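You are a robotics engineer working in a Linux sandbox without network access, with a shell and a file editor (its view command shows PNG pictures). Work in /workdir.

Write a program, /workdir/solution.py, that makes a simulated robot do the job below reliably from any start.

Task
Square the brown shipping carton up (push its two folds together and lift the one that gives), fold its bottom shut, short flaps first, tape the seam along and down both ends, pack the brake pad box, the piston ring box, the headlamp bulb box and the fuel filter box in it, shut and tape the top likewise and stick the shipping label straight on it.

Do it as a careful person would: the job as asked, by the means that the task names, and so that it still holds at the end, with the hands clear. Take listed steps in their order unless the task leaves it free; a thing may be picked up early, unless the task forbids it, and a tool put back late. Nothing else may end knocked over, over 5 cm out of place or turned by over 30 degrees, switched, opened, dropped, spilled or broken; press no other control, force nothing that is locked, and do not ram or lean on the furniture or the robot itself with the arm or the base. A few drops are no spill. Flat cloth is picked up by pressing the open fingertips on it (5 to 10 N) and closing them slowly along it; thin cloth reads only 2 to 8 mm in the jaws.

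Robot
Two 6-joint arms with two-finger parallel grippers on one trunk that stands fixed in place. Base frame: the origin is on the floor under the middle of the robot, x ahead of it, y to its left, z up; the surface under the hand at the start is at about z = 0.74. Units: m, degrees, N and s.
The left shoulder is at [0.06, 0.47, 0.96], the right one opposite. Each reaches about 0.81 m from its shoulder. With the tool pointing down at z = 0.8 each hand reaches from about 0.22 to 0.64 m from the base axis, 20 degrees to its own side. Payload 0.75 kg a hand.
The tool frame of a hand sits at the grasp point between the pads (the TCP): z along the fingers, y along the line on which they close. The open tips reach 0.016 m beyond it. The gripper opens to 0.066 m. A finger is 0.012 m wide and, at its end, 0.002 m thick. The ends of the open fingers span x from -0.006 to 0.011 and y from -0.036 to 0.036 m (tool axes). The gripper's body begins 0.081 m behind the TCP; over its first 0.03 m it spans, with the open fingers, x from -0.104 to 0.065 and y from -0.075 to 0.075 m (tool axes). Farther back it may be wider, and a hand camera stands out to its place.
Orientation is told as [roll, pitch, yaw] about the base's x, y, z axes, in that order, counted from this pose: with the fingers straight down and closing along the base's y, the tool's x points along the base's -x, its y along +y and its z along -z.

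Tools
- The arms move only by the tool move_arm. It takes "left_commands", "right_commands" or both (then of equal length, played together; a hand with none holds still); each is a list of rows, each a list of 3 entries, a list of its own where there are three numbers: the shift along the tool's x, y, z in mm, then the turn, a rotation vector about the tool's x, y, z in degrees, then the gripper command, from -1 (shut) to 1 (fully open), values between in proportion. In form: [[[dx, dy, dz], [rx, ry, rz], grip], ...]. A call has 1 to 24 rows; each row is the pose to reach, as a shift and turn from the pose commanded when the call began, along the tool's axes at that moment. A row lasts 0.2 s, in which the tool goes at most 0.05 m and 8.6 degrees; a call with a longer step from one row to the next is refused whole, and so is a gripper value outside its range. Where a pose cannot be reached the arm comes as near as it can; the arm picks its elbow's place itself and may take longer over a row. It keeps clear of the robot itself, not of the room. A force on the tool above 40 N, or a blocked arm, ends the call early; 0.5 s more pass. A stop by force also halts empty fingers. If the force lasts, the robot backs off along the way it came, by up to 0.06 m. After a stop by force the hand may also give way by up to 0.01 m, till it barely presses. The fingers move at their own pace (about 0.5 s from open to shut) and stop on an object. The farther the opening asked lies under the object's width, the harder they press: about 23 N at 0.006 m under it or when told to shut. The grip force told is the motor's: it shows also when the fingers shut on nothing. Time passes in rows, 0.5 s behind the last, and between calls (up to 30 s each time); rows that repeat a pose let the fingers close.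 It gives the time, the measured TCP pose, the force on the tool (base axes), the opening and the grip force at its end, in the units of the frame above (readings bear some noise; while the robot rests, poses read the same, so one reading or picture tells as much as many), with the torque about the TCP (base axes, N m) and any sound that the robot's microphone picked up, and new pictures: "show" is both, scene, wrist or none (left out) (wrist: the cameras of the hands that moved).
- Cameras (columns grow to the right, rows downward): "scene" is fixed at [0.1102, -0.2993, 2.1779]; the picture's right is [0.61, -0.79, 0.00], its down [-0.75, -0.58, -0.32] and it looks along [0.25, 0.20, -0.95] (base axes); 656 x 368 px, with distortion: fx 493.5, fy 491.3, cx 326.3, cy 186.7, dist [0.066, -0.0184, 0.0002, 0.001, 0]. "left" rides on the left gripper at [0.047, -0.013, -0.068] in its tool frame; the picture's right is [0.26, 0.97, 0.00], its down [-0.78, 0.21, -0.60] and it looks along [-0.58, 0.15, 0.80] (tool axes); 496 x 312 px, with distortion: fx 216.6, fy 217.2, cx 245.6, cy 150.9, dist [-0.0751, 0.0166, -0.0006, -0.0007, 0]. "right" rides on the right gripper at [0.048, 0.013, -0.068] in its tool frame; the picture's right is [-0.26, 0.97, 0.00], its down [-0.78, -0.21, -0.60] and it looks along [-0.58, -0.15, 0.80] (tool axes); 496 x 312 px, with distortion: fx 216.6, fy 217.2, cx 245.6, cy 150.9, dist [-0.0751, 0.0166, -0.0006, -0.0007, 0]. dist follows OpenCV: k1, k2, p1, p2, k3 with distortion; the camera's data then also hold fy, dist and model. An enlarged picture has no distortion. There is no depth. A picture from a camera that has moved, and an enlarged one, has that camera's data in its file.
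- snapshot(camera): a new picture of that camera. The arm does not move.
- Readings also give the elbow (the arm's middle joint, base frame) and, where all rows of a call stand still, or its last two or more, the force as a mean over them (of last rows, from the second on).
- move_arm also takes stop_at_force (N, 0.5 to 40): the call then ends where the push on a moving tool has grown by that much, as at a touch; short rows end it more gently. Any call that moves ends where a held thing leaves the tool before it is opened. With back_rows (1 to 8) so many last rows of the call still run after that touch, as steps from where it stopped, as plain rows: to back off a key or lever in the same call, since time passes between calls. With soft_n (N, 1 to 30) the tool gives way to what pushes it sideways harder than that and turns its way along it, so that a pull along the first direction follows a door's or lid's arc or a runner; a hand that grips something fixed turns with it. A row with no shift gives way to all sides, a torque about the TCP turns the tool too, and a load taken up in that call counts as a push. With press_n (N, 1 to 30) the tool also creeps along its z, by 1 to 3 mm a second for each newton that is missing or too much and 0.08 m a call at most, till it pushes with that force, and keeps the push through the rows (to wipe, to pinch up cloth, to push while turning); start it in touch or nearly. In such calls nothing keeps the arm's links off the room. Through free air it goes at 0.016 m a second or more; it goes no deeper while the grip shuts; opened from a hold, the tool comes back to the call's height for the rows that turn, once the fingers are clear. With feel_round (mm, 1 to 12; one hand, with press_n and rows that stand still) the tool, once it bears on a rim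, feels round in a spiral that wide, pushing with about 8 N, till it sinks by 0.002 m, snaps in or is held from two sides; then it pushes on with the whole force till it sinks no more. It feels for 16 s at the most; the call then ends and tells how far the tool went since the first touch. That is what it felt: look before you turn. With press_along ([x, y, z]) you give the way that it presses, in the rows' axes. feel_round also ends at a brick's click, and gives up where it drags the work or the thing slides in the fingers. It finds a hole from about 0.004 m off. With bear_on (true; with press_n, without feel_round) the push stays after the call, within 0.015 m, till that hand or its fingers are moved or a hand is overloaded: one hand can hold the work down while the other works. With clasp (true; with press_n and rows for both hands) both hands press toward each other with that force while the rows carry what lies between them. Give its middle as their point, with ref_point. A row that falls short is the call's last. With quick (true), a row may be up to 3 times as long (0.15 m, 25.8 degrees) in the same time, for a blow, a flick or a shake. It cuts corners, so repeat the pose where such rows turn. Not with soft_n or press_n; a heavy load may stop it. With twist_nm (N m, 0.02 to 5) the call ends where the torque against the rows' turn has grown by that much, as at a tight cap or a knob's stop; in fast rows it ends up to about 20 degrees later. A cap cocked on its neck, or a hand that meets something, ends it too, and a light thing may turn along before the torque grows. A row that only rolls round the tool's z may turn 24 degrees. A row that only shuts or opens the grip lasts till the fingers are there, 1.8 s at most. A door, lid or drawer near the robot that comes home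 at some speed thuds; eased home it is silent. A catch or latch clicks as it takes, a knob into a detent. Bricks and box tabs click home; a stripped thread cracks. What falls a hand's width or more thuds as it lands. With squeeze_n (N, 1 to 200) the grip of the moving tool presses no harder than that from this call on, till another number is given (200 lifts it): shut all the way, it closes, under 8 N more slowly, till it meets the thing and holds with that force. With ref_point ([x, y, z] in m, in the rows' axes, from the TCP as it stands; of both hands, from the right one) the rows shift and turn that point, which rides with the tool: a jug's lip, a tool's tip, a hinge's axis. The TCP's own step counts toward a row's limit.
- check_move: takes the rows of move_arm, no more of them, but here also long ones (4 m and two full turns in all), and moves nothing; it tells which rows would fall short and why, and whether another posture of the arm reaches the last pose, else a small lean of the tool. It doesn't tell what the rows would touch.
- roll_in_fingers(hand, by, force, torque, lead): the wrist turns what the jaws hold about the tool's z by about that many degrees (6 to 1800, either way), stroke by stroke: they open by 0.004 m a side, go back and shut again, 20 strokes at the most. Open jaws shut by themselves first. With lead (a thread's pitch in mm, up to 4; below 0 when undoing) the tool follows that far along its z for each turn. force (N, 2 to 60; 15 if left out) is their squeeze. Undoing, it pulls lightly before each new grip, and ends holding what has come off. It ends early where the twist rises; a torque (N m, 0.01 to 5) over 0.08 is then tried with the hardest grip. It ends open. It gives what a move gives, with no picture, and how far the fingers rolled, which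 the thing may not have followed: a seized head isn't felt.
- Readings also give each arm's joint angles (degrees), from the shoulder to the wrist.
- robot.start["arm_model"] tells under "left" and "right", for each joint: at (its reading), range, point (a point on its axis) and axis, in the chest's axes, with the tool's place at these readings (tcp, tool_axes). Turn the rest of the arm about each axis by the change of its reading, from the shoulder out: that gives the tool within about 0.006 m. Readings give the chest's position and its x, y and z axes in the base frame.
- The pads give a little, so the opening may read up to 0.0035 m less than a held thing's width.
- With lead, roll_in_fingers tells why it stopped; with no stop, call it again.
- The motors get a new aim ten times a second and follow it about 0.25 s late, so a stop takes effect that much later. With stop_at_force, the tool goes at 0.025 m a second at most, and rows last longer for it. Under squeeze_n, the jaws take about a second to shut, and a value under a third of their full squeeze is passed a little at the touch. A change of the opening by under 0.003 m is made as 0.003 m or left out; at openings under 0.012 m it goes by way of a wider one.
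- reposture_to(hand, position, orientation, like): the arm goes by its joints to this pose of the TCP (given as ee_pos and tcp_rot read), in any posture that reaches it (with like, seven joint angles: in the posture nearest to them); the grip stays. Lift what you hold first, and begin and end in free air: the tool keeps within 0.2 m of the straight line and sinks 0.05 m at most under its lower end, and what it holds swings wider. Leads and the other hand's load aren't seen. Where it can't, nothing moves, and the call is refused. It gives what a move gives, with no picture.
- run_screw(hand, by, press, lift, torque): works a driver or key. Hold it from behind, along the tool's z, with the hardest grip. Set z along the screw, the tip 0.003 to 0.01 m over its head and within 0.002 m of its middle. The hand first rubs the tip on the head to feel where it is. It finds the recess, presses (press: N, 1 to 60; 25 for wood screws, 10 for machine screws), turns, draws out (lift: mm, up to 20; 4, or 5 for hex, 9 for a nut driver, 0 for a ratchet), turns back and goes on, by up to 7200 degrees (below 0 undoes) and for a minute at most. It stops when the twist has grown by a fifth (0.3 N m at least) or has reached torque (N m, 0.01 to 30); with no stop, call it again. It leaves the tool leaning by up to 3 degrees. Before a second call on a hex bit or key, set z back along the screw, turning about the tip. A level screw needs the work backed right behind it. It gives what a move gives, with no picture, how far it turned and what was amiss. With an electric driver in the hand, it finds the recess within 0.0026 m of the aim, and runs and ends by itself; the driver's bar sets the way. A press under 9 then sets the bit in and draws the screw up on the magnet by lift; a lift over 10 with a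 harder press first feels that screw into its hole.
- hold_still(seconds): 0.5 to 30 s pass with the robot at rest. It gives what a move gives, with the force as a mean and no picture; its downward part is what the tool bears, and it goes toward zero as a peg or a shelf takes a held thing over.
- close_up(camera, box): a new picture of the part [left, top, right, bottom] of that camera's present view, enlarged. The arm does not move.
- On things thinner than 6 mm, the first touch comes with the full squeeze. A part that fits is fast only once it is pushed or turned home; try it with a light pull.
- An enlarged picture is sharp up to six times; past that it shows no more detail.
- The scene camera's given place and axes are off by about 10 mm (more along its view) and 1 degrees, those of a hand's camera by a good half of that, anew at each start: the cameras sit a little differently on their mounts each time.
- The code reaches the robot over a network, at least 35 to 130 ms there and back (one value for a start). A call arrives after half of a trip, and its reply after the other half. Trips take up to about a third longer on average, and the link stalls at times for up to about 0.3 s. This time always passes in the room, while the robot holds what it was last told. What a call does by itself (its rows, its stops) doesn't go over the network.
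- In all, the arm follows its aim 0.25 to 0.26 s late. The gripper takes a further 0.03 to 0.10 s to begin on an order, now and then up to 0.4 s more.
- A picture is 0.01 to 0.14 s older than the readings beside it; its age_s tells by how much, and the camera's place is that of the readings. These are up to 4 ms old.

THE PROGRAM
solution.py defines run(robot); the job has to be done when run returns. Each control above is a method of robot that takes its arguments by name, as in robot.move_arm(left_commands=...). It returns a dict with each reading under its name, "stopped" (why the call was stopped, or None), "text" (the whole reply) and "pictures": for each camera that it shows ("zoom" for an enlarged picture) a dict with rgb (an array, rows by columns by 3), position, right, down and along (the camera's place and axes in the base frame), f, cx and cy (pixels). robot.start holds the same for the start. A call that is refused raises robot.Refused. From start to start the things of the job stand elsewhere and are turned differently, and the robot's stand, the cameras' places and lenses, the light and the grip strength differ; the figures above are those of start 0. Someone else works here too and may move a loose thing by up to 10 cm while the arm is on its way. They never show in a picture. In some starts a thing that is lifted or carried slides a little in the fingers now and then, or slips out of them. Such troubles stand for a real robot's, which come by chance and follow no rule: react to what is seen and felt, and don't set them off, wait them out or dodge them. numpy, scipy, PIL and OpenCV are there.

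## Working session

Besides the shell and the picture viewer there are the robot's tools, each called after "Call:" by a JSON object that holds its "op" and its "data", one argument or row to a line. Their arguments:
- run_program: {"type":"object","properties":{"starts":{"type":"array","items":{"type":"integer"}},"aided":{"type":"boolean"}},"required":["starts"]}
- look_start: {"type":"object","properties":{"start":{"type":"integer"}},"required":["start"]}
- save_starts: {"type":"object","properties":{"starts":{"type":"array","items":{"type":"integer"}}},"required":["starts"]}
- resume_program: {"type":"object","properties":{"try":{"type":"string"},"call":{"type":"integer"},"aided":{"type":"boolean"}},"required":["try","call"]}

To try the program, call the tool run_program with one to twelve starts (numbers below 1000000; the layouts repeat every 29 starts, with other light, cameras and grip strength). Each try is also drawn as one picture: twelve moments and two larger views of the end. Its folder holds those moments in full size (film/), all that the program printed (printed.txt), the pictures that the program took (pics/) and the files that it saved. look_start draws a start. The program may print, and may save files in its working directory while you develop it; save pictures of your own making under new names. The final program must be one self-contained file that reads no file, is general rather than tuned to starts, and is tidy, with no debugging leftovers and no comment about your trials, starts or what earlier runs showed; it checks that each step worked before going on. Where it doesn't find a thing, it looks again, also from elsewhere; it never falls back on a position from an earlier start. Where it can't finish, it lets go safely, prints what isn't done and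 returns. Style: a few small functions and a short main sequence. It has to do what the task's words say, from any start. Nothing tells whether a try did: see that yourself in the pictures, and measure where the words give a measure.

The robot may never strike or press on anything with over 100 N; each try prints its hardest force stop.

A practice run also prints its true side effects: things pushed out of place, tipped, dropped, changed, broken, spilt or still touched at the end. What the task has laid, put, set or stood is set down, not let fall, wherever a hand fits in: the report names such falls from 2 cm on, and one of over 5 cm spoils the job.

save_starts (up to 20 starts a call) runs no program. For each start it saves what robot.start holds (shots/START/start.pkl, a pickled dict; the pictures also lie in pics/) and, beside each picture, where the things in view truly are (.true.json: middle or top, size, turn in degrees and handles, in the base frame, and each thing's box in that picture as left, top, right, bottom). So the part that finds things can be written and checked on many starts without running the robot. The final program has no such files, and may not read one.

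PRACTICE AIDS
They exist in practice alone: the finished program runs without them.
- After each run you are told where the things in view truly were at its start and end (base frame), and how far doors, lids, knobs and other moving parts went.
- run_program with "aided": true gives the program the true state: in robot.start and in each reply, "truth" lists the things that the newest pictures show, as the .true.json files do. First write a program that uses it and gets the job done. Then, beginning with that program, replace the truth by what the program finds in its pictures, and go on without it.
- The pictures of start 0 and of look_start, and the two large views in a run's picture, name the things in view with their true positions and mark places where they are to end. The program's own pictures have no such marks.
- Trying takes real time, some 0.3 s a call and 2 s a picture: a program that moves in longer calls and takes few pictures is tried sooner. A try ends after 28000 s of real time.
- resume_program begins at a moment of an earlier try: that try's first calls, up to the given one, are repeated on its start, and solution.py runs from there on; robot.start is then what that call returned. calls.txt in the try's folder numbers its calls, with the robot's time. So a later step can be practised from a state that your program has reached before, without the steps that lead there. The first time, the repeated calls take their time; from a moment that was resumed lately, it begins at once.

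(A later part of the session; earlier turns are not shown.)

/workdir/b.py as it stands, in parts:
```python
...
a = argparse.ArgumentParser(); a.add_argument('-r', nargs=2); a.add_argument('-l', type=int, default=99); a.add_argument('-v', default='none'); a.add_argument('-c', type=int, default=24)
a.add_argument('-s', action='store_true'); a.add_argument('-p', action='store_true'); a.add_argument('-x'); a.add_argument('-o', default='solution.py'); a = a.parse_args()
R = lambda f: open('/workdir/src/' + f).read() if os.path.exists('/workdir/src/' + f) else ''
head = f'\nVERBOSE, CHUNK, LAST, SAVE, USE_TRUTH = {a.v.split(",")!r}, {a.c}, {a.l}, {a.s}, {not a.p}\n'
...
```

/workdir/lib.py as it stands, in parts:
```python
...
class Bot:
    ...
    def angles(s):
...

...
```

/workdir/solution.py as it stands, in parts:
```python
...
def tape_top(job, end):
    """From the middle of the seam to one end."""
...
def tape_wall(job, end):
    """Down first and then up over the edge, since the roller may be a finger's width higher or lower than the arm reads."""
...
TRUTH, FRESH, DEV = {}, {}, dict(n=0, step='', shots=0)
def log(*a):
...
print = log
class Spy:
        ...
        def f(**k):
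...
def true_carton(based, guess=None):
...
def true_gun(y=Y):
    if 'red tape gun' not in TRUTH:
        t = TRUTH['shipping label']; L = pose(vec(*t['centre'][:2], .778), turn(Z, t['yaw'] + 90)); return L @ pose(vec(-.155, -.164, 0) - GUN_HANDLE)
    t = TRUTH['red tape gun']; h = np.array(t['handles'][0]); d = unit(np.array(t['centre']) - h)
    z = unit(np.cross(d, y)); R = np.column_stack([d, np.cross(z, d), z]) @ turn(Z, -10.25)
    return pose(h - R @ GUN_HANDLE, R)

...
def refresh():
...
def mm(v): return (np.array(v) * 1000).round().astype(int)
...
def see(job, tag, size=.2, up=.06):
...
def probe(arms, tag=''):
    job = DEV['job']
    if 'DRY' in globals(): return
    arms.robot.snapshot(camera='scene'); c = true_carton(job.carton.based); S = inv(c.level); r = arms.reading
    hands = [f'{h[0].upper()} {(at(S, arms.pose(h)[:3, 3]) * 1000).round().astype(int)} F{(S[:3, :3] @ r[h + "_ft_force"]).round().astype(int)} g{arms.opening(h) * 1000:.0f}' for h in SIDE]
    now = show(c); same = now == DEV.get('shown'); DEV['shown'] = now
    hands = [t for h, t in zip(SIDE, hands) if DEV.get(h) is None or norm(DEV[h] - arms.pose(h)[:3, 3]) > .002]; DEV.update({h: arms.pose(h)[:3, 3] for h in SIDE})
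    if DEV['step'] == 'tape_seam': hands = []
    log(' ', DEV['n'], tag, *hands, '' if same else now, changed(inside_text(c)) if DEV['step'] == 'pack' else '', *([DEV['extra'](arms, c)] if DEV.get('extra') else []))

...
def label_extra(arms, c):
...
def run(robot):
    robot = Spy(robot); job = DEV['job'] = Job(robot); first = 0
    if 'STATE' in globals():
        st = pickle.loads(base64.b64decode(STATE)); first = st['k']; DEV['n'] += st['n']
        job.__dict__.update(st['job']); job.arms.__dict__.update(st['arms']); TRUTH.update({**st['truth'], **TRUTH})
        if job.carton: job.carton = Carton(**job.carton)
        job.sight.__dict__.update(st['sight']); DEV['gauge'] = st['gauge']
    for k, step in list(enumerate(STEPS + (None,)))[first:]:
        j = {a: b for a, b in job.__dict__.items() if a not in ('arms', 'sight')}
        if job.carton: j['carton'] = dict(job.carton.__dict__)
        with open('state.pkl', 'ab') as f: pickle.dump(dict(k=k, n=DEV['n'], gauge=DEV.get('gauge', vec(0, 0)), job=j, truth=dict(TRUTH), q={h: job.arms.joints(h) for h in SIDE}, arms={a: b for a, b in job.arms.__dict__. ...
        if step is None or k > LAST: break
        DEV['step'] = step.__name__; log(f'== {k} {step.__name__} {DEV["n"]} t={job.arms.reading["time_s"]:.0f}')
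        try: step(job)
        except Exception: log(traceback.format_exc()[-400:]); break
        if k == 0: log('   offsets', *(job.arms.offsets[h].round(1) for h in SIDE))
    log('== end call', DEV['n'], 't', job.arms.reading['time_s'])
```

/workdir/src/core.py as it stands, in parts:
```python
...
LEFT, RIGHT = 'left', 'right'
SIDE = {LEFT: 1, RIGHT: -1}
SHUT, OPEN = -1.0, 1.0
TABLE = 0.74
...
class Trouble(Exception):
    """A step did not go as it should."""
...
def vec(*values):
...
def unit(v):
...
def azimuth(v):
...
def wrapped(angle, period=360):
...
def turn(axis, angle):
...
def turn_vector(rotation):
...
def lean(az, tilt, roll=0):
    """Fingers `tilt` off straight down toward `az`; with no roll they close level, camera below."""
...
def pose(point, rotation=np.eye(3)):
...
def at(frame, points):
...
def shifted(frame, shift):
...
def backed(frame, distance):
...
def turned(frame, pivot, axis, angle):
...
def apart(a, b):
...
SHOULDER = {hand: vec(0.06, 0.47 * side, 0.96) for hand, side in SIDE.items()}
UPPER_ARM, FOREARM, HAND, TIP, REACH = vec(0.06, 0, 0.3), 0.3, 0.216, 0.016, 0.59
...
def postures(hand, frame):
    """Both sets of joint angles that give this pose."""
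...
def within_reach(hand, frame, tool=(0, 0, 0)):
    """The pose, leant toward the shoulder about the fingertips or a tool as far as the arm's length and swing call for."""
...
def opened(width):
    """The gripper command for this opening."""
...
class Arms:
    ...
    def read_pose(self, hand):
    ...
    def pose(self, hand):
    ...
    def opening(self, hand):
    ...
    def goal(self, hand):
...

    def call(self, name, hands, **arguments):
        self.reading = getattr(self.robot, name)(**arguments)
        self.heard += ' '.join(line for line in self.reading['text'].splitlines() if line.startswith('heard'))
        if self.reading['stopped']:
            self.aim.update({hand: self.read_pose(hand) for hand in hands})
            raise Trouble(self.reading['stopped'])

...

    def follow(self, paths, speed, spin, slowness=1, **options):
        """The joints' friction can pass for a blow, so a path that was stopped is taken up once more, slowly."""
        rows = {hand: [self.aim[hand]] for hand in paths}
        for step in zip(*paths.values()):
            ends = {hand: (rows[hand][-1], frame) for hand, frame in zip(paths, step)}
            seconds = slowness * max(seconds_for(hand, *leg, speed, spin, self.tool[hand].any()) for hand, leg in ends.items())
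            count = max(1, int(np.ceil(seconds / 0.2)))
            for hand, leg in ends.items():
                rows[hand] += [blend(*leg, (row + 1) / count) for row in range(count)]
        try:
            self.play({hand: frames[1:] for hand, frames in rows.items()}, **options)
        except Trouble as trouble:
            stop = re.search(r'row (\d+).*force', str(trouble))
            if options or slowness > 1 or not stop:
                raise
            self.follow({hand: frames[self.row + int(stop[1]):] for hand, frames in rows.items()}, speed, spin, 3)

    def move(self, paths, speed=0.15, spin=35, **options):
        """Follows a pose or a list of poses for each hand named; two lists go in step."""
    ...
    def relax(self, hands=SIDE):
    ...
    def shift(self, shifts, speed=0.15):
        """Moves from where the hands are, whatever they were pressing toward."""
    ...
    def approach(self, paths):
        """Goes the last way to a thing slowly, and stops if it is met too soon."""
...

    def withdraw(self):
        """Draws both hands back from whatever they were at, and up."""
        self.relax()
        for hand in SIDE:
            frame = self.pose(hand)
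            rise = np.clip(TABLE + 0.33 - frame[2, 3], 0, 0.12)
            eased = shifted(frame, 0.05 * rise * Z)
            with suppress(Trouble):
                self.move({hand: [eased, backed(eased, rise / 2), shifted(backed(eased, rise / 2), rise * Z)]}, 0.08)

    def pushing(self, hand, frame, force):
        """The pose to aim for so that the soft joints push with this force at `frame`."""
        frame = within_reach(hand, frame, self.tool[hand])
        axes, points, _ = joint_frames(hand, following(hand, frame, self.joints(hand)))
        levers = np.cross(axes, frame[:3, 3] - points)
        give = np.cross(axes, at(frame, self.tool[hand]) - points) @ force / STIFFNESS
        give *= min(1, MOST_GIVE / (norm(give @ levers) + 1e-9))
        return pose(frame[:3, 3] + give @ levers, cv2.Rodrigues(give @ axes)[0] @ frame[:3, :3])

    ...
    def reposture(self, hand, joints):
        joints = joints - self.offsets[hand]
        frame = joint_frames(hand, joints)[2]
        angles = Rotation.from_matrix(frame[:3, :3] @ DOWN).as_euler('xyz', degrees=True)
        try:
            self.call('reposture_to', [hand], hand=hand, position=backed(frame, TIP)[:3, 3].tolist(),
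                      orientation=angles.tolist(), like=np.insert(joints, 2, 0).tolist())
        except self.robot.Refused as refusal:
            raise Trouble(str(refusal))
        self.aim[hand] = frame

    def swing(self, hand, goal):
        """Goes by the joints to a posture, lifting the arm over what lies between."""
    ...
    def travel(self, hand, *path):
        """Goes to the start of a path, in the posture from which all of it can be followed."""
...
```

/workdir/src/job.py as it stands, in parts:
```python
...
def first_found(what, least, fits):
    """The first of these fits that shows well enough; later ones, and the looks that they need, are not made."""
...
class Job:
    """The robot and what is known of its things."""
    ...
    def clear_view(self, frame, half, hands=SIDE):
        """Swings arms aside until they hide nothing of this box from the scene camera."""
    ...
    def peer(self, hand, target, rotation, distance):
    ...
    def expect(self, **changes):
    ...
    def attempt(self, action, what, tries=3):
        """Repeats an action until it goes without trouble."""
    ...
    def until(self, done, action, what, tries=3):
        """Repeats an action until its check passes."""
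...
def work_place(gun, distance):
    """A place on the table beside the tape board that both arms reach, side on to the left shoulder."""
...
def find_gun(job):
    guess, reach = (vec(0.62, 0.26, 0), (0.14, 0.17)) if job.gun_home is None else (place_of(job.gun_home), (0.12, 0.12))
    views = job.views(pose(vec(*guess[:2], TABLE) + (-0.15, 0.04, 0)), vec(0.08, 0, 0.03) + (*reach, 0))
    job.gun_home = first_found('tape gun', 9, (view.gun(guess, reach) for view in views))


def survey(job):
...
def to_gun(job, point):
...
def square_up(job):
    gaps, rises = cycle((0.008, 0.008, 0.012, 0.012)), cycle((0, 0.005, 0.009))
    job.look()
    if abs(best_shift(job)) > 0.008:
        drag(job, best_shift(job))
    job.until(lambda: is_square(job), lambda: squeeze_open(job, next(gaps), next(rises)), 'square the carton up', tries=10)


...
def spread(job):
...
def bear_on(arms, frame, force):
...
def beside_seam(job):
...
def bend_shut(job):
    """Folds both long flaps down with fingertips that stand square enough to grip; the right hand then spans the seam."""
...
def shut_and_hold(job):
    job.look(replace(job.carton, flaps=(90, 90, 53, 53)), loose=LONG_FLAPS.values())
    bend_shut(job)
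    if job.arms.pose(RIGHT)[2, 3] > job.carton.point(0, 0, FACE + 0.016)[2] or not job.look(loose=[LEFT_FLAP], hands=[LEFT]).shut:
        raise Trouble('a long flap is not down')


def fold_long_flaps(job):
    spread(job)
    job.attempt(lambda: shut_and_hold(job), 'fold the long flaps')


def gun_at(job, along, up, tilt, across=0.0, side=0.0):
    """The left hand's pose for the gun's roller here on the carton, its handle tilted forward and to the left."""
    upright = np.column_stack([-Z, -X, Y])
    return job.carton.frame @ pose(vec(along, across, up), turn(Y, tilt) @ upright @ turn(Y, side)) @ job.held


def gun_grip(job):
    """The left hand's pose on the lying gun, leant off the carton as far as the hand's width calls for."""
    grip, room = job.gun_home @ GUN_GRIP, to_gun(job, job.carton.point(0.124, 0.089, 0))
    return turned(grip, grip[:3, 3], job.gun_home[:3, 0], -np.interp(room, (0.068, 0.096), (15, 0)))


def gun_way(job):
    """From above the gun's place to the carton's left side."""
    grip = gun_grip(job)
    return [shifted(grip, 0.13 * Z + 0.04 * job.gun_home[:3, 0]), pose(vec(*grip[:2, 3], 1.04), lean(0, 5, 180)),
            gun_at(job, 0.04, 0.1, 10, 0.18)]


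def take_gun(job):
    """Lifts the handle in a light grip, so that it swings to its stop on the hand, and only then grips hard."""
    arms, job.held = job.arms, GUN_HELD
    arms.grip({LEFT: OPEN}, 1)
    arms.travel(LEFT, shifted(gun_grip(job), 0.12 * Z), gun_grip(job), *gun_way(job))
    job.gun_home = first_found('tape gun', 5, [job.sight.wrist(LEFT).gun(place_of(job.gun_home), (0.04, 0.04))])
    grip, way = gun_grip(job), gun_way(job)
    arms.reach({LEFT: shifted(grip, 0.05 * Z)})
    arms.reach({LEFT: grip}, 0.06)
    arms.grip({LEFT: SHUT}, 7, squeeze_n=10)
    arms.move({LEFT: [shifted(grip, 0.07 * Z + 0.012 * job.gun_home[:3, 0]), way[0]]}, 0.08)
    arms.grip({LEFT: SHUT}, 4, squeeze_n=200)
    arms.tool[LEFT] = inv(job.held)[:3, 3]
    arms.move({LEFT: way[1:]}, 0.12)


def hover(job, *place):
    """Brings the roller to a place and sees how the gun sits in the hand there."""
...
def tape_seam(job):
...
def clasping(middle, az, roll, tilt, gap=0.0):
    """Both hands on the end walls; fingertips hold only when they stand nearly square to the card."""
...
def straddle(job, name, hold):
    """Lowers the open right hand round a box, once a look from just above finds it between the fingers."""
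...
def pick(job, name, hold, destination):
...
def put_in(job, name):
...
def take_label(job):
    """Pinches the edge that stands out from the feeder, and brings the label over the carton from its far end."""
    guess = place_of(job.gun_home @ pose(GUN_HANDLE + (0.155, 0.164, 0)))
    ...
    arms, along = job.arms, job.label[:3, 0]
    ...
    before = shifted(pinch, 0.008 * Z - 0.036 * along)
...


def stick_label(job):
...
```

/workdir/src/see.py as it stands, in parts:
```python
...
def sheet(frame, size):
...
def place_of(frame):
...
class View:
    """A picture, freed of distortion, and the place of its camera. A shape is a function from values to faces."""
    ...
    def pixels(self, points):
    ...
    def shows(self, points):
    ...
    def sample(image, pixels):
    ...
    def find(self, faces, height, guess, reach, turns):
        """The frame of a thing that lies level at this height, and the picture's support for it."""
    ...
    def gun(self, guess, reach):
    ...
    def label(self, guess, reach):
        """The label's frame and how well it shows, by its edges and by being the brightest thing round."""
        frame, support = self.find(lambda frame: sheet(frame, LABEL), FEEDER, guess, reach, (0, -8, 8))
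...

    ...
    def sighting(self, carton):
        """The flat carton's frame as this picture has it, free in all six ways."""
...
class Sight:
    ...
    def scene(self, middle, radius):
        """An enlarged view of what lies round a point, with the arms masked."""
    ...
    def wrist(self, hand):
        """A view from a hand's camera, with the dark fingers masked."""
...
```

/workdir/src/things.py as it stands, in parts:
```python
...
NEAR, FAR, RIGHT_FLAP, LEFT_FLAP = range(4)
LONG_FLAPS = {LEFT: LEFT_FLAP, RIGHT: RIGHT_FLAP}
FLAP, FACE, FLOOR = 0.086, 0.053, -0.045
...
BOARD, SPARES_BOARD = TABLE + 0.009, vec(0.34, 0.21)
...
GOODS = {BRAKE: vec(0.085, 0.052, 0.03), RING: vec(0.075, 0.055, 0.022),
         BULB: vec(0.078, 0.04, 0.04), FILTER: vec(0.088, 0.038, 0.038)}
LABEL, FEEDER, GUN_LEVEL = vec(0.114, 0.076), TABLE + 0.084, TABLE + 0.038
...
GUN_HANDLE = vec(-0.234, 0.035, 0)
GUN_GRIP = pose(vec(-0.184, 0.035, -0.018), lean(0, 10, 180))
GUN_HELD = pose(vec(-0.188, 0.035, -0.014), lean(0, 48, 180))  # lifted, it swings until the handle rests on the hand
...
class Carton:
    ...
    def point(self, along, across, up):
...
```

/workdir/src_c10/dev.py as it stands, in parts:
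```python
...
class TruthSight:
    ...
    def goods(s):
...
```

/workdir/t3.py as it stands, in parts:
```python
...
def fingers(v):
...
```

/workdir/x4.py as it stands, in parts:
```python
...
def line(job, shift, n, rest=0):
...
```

View /workdir/v/a.png

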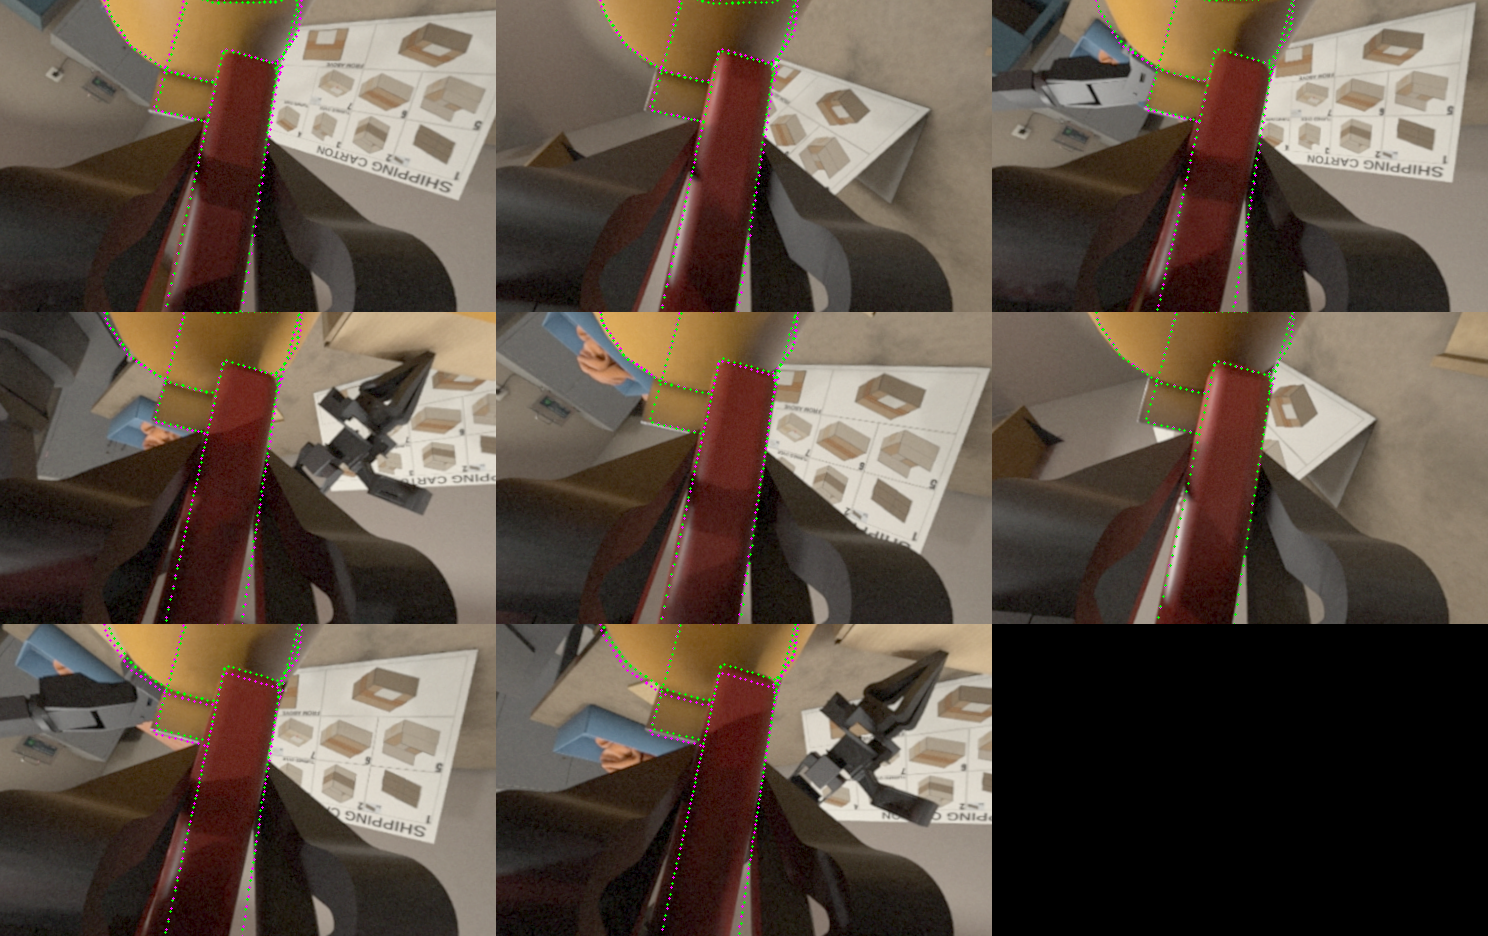

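```bash
cd /workdir && rm -rf src_c11 && cp -r src src_c11 && python3 - <<'E'
import re
def sub(f, a, b):
    s = open(f).read(); assert s.count(a) == 1, (f, s.count(a), a[:60]); open(f, 'w').write(s.replace(a, b))
def cut(f, a, z, b):
    s = open(f).read(); i = s.index(a); j = s.index(z, i) if z else len(s); open(f, 'w').write(s[:i] + b + s[j:])
C, J, S, T, D = ('src/' + n + '.py' for n in ('core', 'job', 'see', 'things', 'dev'))

cut(C, '    def call(self, name', '    def follow(', '''    def holds(self, hand):
        return self.grips[hand] == SHUT and self.opening(hand) > 0.0015

    def call(self, name, aims, **arguments):
        try:
            self.reading = getattr(self.robot, name)(**arguments)
        except self.robot.Refused as refusal:
            raise Trouble(str(refusal)) from None
        self.heard += ' '.join(line for line in self.reading['text'].splitlines() if line.startswith('heard'))
        self.aim.update({hand: self.read_pose(hand) for hand in aims} if self.reading['stopped'] else aims)
        if self.reading['stopped']:
            raise Trouble(self.reading['stopped'])

    def play(self, rows, **options):
        """Sends one pose for each row and hand."""
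        for self.row in range(0, len(next(iter(rows.values()))), 24):
            commands, parts = {}, {hand: frames[self.row:self.row + 24] for hand, frames in rows.items()}
            for hand, frames in parts.items():
                steps = [inv(backed(self.aim[hand], TIP)) @ backed(frame, TIP) for frame in frames]
                commands[hand + '_commands'] = [
                    [(1000 * step[:3, 3]).tolist(), turn_vector(step[:3, :3]).tolist(), self.grips[hand]] for step in steps]
            self.call('move_arm', {hand: frames[-1] for hand, frames in parts.items()}, **commands, **options)

''')
cut(C, '    def withdraw(self)', '    def pushing(', '''    def set_down(self, hands):
        """Lowers what these hands hold until it bears on something, and lets go."""
        if hands:
            with suppress(Trouble):
                self.move({hand: pose((*self.pose(hand)[:2, 3], TABLE + 0.015), self.pose(hand)[:3, :3]) for hand in hands},
                          0.04, stop_at_force=14)
            with suppress(Trouble):
                self.grip({hand: opened(self.opening(hand) + 0.016) for hand in hands})

    def draw_back(self, hand):
        self.relax([hand])
        frame = self.pose(hand)
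        rise = np.clip(TABLE + 0.33 - frame[2, 3], 0, 0.12)
        eased = shifted(frame, 0.05 * rise * Z)
        with suppress(Trouble):
            self.move({hand: [eased, backed(eased, rise / 2), shifted(backed(eased, rise / 2), rise * Z)]}, 0.08)

    def withdraw(self, hands=SIDE):
        """Frees the hands from whatever they were at."""
        self.set_down([hand for hand in hands if self.holds(hand)])
        for hand in hands:
            self.tool[hand] = 0 * Z
            self.draw_back(hand)

''')
cut(C, '''        try:
            self.call('reposture_to\'''', '    def swing(', '''        self.call('reposture_to', {hand: frame}, hand=hand, position=backed(frame, TIP)[:3, 3].tolist(),
                  orientation=angles.tolist(), like=np.insert(joints, 2, 0).tolist())

''')

cut(S, '    def label(self, guess', '    def sighting(', '''    def label(self, height, guess, reach):
        """The label's frame and how well it shows, by its edges and by being the brightest thing round."""
        frame, support = self.find(lambda frame: sheet(frame, LABEL), height, guess, reach, (0, -8, 8))
        rim = vec(*LABEL, 0) * [(along, across, 0) for along in np.linspace(0, 0.4, 5) for across in (-0.44, 0.44)]
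        inner, outer = (self.tint(at(frame, rim * (1, share, 0)))[0] for share in (1, 1.3))
        return frame, support * (inner > outer + 0.25)

    def tint(self, points):
        return np.median(self.sample(self.colour, self.pixels(points)), axis=0)

    def tape(self, spot):
        """How far the colour of the seam stands out from the card to either side, at a frame on the seam with z out of the card."""
        bands = at(spot, list(product(np.linspace(-0.005, 0.005, 4), np.linspace(-0.006, 0.006, 5), [0])))
        left, inner_left, inner_right, right = bands = [bands + across * spot[:3, 1] for across in (0.04, 0.01, -0.01, -0.04)]
        if spot[:3, 2] @ unit(self.eye - spot[:3, 3]) < 0.3 or not self.shows(np.vstack(bands)).all():
            return 0
        return min(norm((self.tint(inner) - self.tint(outer)) * (0.3, 1, 1)) for inner, outer in ((inner_left, left), (inner_right, right)))

''')

sub(J, 'self.gun_home = self.held = self.label = self.board = None\n        self.goods = {}', 'self.gun = self.gun_home = self.board = None\n        self.goods, self.bare = {}, []')
cut(J, '    def views(self', '    def expect(', '''    def views(self, frame, half, hands=SIDE):
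        """Views of a box: from the scene camera, and then from several sides with the nearest of the hands that are free."""
        self.clear_view(frame, half, hands)
        middle = frame[:3, 3]
        yield self.sight.scene(middle, 0.12 + 0.9 * half.max())
        for hand in sorted(hands, key=lambda hand: SIDE[hand] * (0.1 - middle[1]))[:1]:
            for az in (-20, 25):
                yield self.peer(hand, middle, lean(azimuth(middle - SHOULDER[hand]) + az, 10), 0.26)

''')
sub(J, 'def attempt(self, action, what, tries=3):', 'def attempt(self, action, what, tries=3, hands=SIDE):')
sub(J, '''{trouble}')
                self.arms.withdraw()''', '''{trouble}')
                self.arms.withdraw(hands)''')
cut(J, 'def find_gun(job)', 'def survey(', '''def find_gun(job, hands=SIDE):
    guess, reach = (vec(0.62, 0.26, 0), (0.14, 0.17)) if job.gun is None else (place_of(job.gun), (0.12, 0.12))
    views = job.views(pose(vec(*guess[:2], TABLE) + (-0.15, 0.04, 0)), vec(0.08, 0, 0.03) + (*reach, 0), hands)
    job.gun = first_found('tape gun', 9, (view.gun(guess, reach) for view in views))


''')
sub(J, "    job.place, job.board = work_place(job.gun_home, 0.52), (board, vec(*SPARES_BOARD / 2, 0.05))", "    job.gun_home, job.place, job.board = job.gun, work_place(job.gun, 0.52), (board, vec(*SPARES_BOARD / 2, 0.05))")
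sub(J, "return GUN_HANDLE[1] - at(inv(job.gun_home), point)[1]", "return GUN_HANDLE[1] - at(inv(job.gun), point)[1]")
cut(J, 'def shut_and_hold(job)', 'def take_hold(', '''def shut_and_hold(job):
    if job.look(replace(job.carton, flaps=(90, 90, 53, 53)), loose=LONG_FLAPS.values()).shut:
        return steady(job)
    bend_shut(job)
    if job.arms.pose(RIGHT)[2, 3] > job.carton.point(0, 0, FACE + 0.016)[2] or not job.look(loose=[LEFT_FLAP], hands=[LEFT]).shut:
        raise Trouble('a long flap is not down')


def steady(job):
    """Bears on the carton beside the seam with the right hand, so that the gun neither pushes it away nor tips it."""
    job.arms.grip({RIGHT: SHUT}, 1)
    job.arms.travel(RIGHT, shifted(beside_seam(job), 0.04 * Z))
    bear_on(job.arms, beside_seam(job), 15)


def gun_at(job, along, up, tilt, across=0.0, side=0.0):
    """The left hand's pose for the gun's roller here on the carton, its handle tilted forward and to the left."""
    upright = np.column_stack([-Z, -X, Y])
    return job.carton.frame @ pose(vec(along, across, up), turn(Y, tilt) @ upright @ turn(Y, side)) @ GUN_HELD


def gun_grip(job):
    """The left hand's pose on the lying gun, leant off the carton as far as the hand's width calls for."""
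    grip, room = job.gun @ GUN_GRIP, to_gun(job, job.carton.point(0.124, 0.089, 0))
    return turned(grip, grip[:3, 3], job.gun[:3, 0], -np.interp(room, (0.068, 0.096), (15, 0)))


def gun_way(job):
    """From above the gun's place to the carton's left side."""
    grip = gun_grip(job)
    return [shifted(grip, 0.13 * Z + 0.04 * job.gun[:3, 0]), pose(vec(*grip[:2, 3], 1.04), lean(0, 5, 180)),
            gun_at(job, 0.04, 0.1, 10, 0.18)]


def grasp(arms, hand, grip, look, height):
    """Lowers an open hand to a grip, once a look from just above finds the thing between the fingers."""
    for _ in range(3):
        arms.reach({hand: shifted(grip, height * Z)}, 0.08)
        before, grip = grip, look()
        if np.less(apart(before, grip), (0.006, 5)).all():
            arms.reach({hand: shifted(grip, 0.6 * height * Z)}, 0.08)
            arms.approach({hand: grip})
            return arms.reach({hand: grip})
    raise Trouble('it does not keep its place')


def check_hold(arms, hand, width):
    if abs(arms.opening(hand) - width) > 0.007:
        arms.grip({hand: OPEN})
        raise Trouble('the fingers missed it')


def take_gun(job):
    """Lifts the handle in a light grip, so that it swings to its stop on the hand, and only then grips hard."""
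    def look():
        job.gun = first_found('tape gun', 3, [job.sight.wrist(LEFT).gun(place_of(job.gun), (0.04, 0.04))])
        return gun_grip(job)

    arms = job.arms
    find_gun(job, [LEFT])
    arms.grip({LEFT: OPEN}, 1)
    arms.travel(LEFT, shifted(gun_grip(job), 0.12 * Z), gun_grip(job), *gun_way(job))
    grasp(arms, LEFT, look(), look, 0.055)
    arms.grip({LEFT: SHUT}, 7, squeeze_n=10)
    check_hold(arms, LEFT, 0.02)
    way = gun_way(job)
    arms.move({LEFT: [shifted(gun_grip(job), 0.07 * Z + 0.012 * job.gun[:3, 0]), way[0]]}, 0.08)
    arms.grip({LEFT: SHUT}, 4, squeeze_n=200)
    arms.tool[LEFT] = inv(GUN_HELD)[:3, 3]
    arms.move({LEFT: way[1:]}, 0.12)


def put_gun_back(job):
    arms = job.arms
    if apart(job.gun @ GUN_GRIP, job.gun_home @ GUN_GRIP)[0] > 0.025:  # someone has given it another place
        job.gun_home = job.gun
    job.gun = job.gun_home
    arms.move({LEFT: gun_way(job)[::-1]}, 0.12)
    arms.tool[LEFT] = 0 * Z
    arms.reach({LEFT: shifted(gun_grip(job), 0.004 * Z)}, 0.06)
    arms.grip({LEFT: 0.4})
    arms.move({LEFT: shifted(gun_grip(job), 0.15 * Z)})


''')
sub(J, "    hover(job, start, 0.095, tilts[0])\n", "    job.arms.reach({LEFT: gun_at(job, start, 0.095, tilts[0])}, 0.1, 0.005)\n")
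sub(J, "    hover(job, end * 0.17, 0.03, tilt, 0, side)\n", "    job.arms.move({LEFT: gun_at(job, end * 0.165, 0.095, tilt / 3)}, 0.08)\n    job.arms.reach({LEFT: gun_at(job, end * 0.17, 0.03, tilt, 0, side)}, 0.1, 0.005)\n")
sub(J, "    job.arms.move({LEFT: gun_at(job, end * 0.165, 0.05, tilts[1])}, 0.08)\n", "    job.arms.move({LEFT: gun_at(job, end * 0.165, 0.075, tilts[1])}, 0.08)\n")
cut(J, 'def tape_seam(job)', 'def clasping(', '''STROKES = ((tape_top, 1), (tape_wall, 1), (tape_top, -1), (tape_wall, -1))


def lay_tape(job):
    """Makes the strokes that are still wanted. The first holds the flaps, and frees the right hand from the seam."""
    arms = job.arms
    try:
        for stroke, end in job.bare:
            stroke(job, end)
            if arms.grips[RIGHT] == OPEN:
                arms.shift({RIGHT: 0.04 * Z})
                steady(job)
    finally:
        if arms.holds(LEFT):
            roller = at(inv(job.carton.frame) @ arms.pose(LEFT), arms.tool[LEFT])
            arms.shift({LEFT: max(0.11 - roller[2], 0) * Z}, 0.08)
            arms.move({LEFT: gun_at(job, roller[0] / 2, 0.11, 0, 0.1)}, 0.1, 25)
            put_gun_back(job)


def seal(job):
    job.attempt(lambda: shut_and_hold(job), 'fold the long flaps')
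    job.attempt(lambda: take_gun(job), 'take the tape gun', hands=[LEFT])
    lay_tape(job)
    job.arms.draw_back(RIGHT)


def spots(carton, stroke, end):
    """Frames every 2 cm along the tape that a stroke lays."""
    if stroke is tape_top:
        return [carton.frame @ pose(vec(end * along, 0, FACE)) for along in np.arange(0.01, 0.12, 0.02)]
    return [carton.frame @ pose(vec(end * 0.124, 0, FACE - down), turn(Y, 90 * end)) for down in (0.012, 0.03, 0.048)]


def is_sealed(job):
    """Looks whether the flaps stay shut by themselves, and from both ends which strokes of tape are missing."""
    carton, job.bare = job.look(replace(job.carton, flaps=(90, 90, 53, 53)), loose=LONG_FLAPS.values()), STROKES
    if carton.shut:
        views = [job.sight.scene(carton.point(0, 0, FACE), 0.2)]
        views += [job.peer(hand, carton.point(0.124 * SIDE[hand], 0, 0.03), lean(carton.az + az, 15), 0.15)
                  for hand, az in ((RIGHT, 10), (LEFT, -130))]
        job.bare = [stroke for stroke in STROKES if min(max(view.tape(spot) for view in views) for spot in spots(carton, *stroke)) < 0.07]
    return not job.bare


def shut_and_tape(job):
    spread(job)
    job.until(lambda: is_sealed(job), lambda: seal(job), 'shut and tape the carton')


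''')
sub(J, "at(job.gun_home, GUN_HANDLE)[1] - 0.32", "at(job.gun, GUN_HANDLE)[1] - 0.32")
sub(J, "job.place = work_place(job.gun_home, 0.555)", "job.place = work_place(job.gun, 0.555)")
cut(J, 'def straddle(job', 'def put_in(', '''def pick(job, name, hold, destination):
    def effort(box):
        grip = shifted(box @ hold, 0.03 * Z)
        return 20 * apart(grip, within_reach(RIGHT, grip))[1] + norm(postures(RIGHT, grip)[0] - postures(RIGHT, destination)[0])

    def look():
        seen = first_found(name, 2.5, [job.sight.wrist(RIGHT).box(name, box[2, 3] - GOODS[name][2] / 2)])
        job.goods[name] = pose(seen[:3, 3], box[:3, :3] @ turn(Z, wrapped(azimuth(seen[:3, 0]) - azimuth(box[:3, 0]), 180)))
        return job.goods[name] @ hold

    arms, box = job.arms, min((job.goods[name] @ pose(0 * Z, turn(Z, az)) for az in (0, 180)), key=effort)
    arms.grip({RIGHT: OPEN}, 1)
    arms.travel(RIGHT, shifted(box @ hold, 0.09 * Z), box @ hold)
    grasp(arms, RIGHT, box @ hold, look, 0.04)
    arms.grip({RIGHT: SHUT}, 5)
    check_hold(arms, RIGHT, GOODS[name][1])
    arms.move({RIGHT: shifted(arms.goal(RIGHT), 0.1 * Z)})


''')
sub(J, "(0.02, 0.035, 0.048, 0.02)", "(0.02, 0.032, 0.043, 0.02)")
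cut(J, 'def take_label(job)', '    pinch, over =', '''def take_label(job):
    """Pinches the edge that stands out from the feeder, and brings the label over the carton from its far end."""
    guess = place_of(job.gun_home @ pose(GUN_HANDLE + (0.155, 0.164, 0)))
    views = job.views(pose(vec(*guess[:2], FEEDER)), vec(0.1, 0.1, 0.01))
    label = first_found('label', 5, (view.label(FEEDER, guess, (0.11, 0.11)) for view in views))
    label = first_found('label', 5, [job.peer(LEFT, label[:3, 3], lean(0, 30, -90), 0.13).label(FEEDER, place_of(label), (0.03, 0.03))])
    arms, along = job.arms, label[:3, 0]
''')
sub(J, "pinch, over = job.label @", "pinch, over = label @")
for t in ('over', 'laid', 'left'): sub(J, f"    see(job, '{t}', .15)\n", "")
sub(J, "def stick_label(job):\n    arms = job.arms\n", 'def stick_label(job):\n    """Lays the label down from its free end, holds it there while the left hand lets go, and presses it on."""\n    arms = job.arms\n    take_label(job)\n')
cut(J, '''    arms.withdraw()
    job.look()
''', None, '''    arms.withdraw()


def is_labelled(job):
    carton = job.look()
    middle = carton.frame @ pose(vec(0, 0.038, FACE))
    label, merit = job.sight.scene(middle[:3, 3], 0.2).label(middle[2, 3], place_of(middle), (0.04, 0.04))
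    if merit > 5 and abs(wrapped(place_of(label)[2] - carton.az, 180)) > 8:
        raise Trouble('the label has stuck askew')
    return merit > 5


def label(job):
    job.until(lambda: is_labelled(job), lambda: stick_label(job), 'stick the label on')


STEPS = (('find the things', survey),
         ('square the carton up', square_up),
         ('stand it bottom up', stand_up),
         ('spread the long bottom flaps', spread),
         ('fold the short bottom flaps', fold_short_flaps),
         ('shut and tape the bottom', shut_and_tape),
         ('tip it over', tip_over),
         ('stand it top up', stand_up),
         ('spread the long top flaps', spread),
         ('pack the four boxes', pack),
         ('fold the short top flaps', fold_short_flaps),
         ('shut and tape the top', shut_and_tape),
         ('stick the label on', label))


def run(robot):
    job = Job(robot)
    for done, (_, step) in enumerate(STEPS):
        try:
            step(job)
        except Trouble as trouble:
            job.arms.withdraw()
            print(f'Stopped: {trouble}. Not done:', ', '.join(what for what, _ in STEPS[done:]))
            return
    print('The carton is packed, taped and labelled.')
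''')
sub(J, "def label(job):", "def put_label_on(job):"); sub(J, "('stick the label on', label))", "('stick the label on', put_label_on))")

# dev shim
sub(D, ", held=DEV['job'].held)", ")")
cut(D, '_hover = hover', 'def see(', '''_take_hold = take_hold
def take_hold(job, *a):
    e = ''
    if refresh() and 'red tape gun' in FRESH:
        H = job.arms.pose(LEFT); T = true_gun(-H[:3, 1]); e = mm(T[:3, :3].T @ ((H @ inv(GUN_HELD) - T)[:3, 3] - (*DEV.get('gauge', vec(0, 0)) / 1000, 0)))
    aside, force = _take_hold(job, *a); DEV['held'] = DEV.get('held', '') + f' {e}{"" if not aside.any() else " ASIDE%+d" % (1000 * aside @ job.carton.frame[:3, 1])} f{force}'
    return aside, force
_lay = lay_tape
def lay_tape(job):
    DEV['held'] = ''
    try: _lay(job)
    finally: log('   held', DEV['held'])
_sealed, _tape = is_sealed, View.tape
def tape(s, spot): r = _tape(s, spot); k = tuple(spot[:3, 3]); DEV['tape'][k] = max(DEV['tape'].get(k, 0), r); return r
View.tape = tape
def is_sealed(job):
    DEV['tape'] = {}; r = _sealed(job)
    if DEV['tape']: log('   tape' if r else '   BARE tape', *(np.round([100 * DEV['tape'][tuple(p[:3, 3])] for p in spots(job.carton, *s)]).astype(int) for s in STROKES))
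    return r
_labelled = is_labelled
def is_labelled(job):
    r = _labelled(job)
    if refresh(): log('   labelled', r, label_extra(job.arms, true_carton(True)))
    return r
def named(f):
    def g(job, *a):
        before, DEV['step'] = DEV['step'], f.__name__
        try: return f(job, *a)
        finally: DEV['step'] = before
    return g
shut_and_hold, take_gun, lay_tape, put_gun_back, is_sealed, take_label = map(named, (shut_and_hold, take_gun, lay_tape, put_gun_back, is_sealed, take_label))
''')
sub(D, "if DEV['step'] == 'tape_seam': hands", "if DEV['step'] == 'lay_tape': hands")
sub(D, "list(enumerate(STEPS + (None,)))", "list(enumerate([s for _, s in STEPS] + [None]))")
sub(D, "job.sight.__dict__.update(st['sight'])", "job.bare = []; job.sight.__dict__.update(st['sight'])")
sub(D, "if a not in ('arms', 'sight')}", "if a not in ('arms', 'sight', 'bare')}")
E
grep -n "job.held\|job.label\b\|hover(" src/*.py; ./b.py -s && python3 -m pyflakes solution.py 2>/dev/null | head; python3 -c "exec(open('solution.py').read())"; cat > bf.sh <<'E'
#!/bin/bash
# final build
cd /workdir && cat src/core.py src/things.py src/see.py src/job.py > solution.py && python3 -c "exec(open('solution.py').read())" && wc -l solution.py
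E
chmod +x bf.sh; grep -n "def roll_off" -A45 src/job.py | head -60
```

```text
545:def roll_off(job, frames, way, forces, least=0):
546-    """Lays tape along these poses until the roller runs off the edge of the face that it presses on."""
547-    arms, way = job.arms, job.carton.frame[:3, :3] @ way
548-    aside, force = take_hold(job, frames[0], way, forces)
549-    depths = []
550-    for frame in frames:
551-        arms.track({LEFT: shifted(frame, aside)}, {LEFT: max(force + 1.5, least) * way})
552-        depths.append(-arms.error(LEFT, frame) @ way)
553-        if depths[-1] > np.median(depths) + 0.014:
554-            break
555-    arms.relax([LEFT])
556-
557-
558-def tape_top(job, end):
559-    """From the middle of the seam to one end."""
560-    start, tilts = (0.035, (20, 10)) if end > 0 else (0.045, (10, 0))
561-    job.arms.reach({LEFT: gun_at(job, start, 0.095, tilts[0])}, 0.1, 0.005)
562-    frames = [gun_at(job, start + end * gone, FACE + 0.012, np.interp(gone, (0, 0.06), tilts), 0, 1)
563-              for gone in np.arange(0, 0.18 - end * start, 0.02)]
564-    roll_off(job, frames, -Z, (5, 8, 10), 10)
565-    job.arms.move({LEFT: gun_at(job, end * 0.165, 0.075, tilts[1])}, 0.08)
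566-
567-
568-def tape_wall(job, end):
569-    """Down first and then up over the edge, since the roller may be a finger's width higher or lower than the arm reads."""
570-    tilt, side = (58, 3) if end > 0 else (-6, 0)
571-    job.arms.move({LEFT: gun_at(job, end * 0.165, 0.095, tilt / 3)}, 0.08)
572-    job.arms.reach({LEFT: gun_at(job, end * 0.17, 0.03, tilt, 0, side)}, 0.1, 0.005)
573-    frames = [gun_at(job, end * 0.136, up, tilt, 0, side) for up in (0.022, 0.008, *np.arange(-0.006, 0.11, 0.015))]
574-    roll_off(job, frames, -end * X, (3, 5.5, 7, 8.5))
575-    job.arms.move({LEFT: gun_at(job, end * 0.11, 0.105, tilt, 0, side)}, 0.06)
576-
577-
578-STROKES = ((tape_top, 1), (tape_wall, 1), (tape_top, -1), (tape_wall, -1))
579-
580-
581-def lay_tape(job):
582-    """Makes the strokes that are still wanted. The first holds the flaps, and frees the right hand from the seam."""
583-    arms = job.arms
584-    try:
585-        for stroke, end in job.bare:
586-            stroke(job, end)
587-            if arms.grips[RIGHT] == OPEN:
588-                arms.shift({RIGHT: 0.04 * Z})
589-                steady(job)
590-    finally:
```

```bash
cd /workdir && cat > ed.py <<'E'
def sub(f, a, b):
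    s = open(f).read(); assert s.count(a) == 1, (f, s.count(a), a[:60]); open(f, 'w').write(s.replace(a, b))
def cut(f, a, z, b):
    s = open(f).read(); i = s.index(a); j = s.index(z, i) if z else len(s); open(f, 'w').write(s[:i] + b + s[j:])
C, J, S, T, D = ('/workdir/src/' + n + '.py' for n in ('core', 'job', 'see', 'things', 'dev'))
E
python3 - <<'E'
from ed import *
sub(J, "end * 0.165, 0.075, tilts[1]", "end * 0.165, 0.05, tilts[1]")
sub(J, "    job.arms.move({LEFT: gun_at(job, end * 0.165, 0.095, tilt / 3)}, 0.08)\n", "")
cut(J, 'STROKES = ', '    finally:', '''def lay_tape(job):
    """Tapes toward and down each end that is still bare. The first stroke holds the flaps, and frees the right hand from the seam."""
    arms = job.arms
    try:
        for end in job.bare:
            tape_top(job, end)
            if arms.grips[RIGHT] == OPEN:
                arms.shift({RIGHT: 0.04 * Z})
                steady(job)
            tape_wall(job, end)
''')
cut(J, 'def spots(', 'def is_sealed', '''def tape_spots(carton, end):
    """Frames every 2 cm along the seam from its middle to one end, and down that end."""
    spots = [pose(vec(end * along, 0, FACE)) for along in np.arange(0.01, 0.12, 0.02)]
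    return carton.frame @ [*spots, *(pose(vec(end * 0.124, 0, FACE - down), turn(Y, 90 * end)) for down in (0.012, 0.03, 0.048))]


''')
sub(J, "and from both ends which strokes of tape are missing", "and from both ends whether tape is missing")
sub(J, "loose=LONG_FLAPS.values()), STROKES", "loose=LONG_FLAPS.values()), (1, -1)")
sub(J, "[stroke for stroke in STROKES if min(max(view.tape(spot) for view in views) for spot in spots(carton, *stroke)) < 0.07]", "[end for end in job.bare if min(max(view.tape(spot) for view in views) for spot in tape_spots(carton, end)) < 0.07]")
sub(D, "for p in spots(job.carton, *s)]).astype(int) for s in STROKES", "for p in tape_spots(job.carton, s)]).astype(int) for s in (1, -1)")
E
./b.py -s && python3 -c "exec(open('solution.py').read())"; df -h /workdir | tail -1; du -sh runs runs/135_start3
```

```text
/dev/vda        252G  4.4G   77G   6% /
2.8G	runs
```

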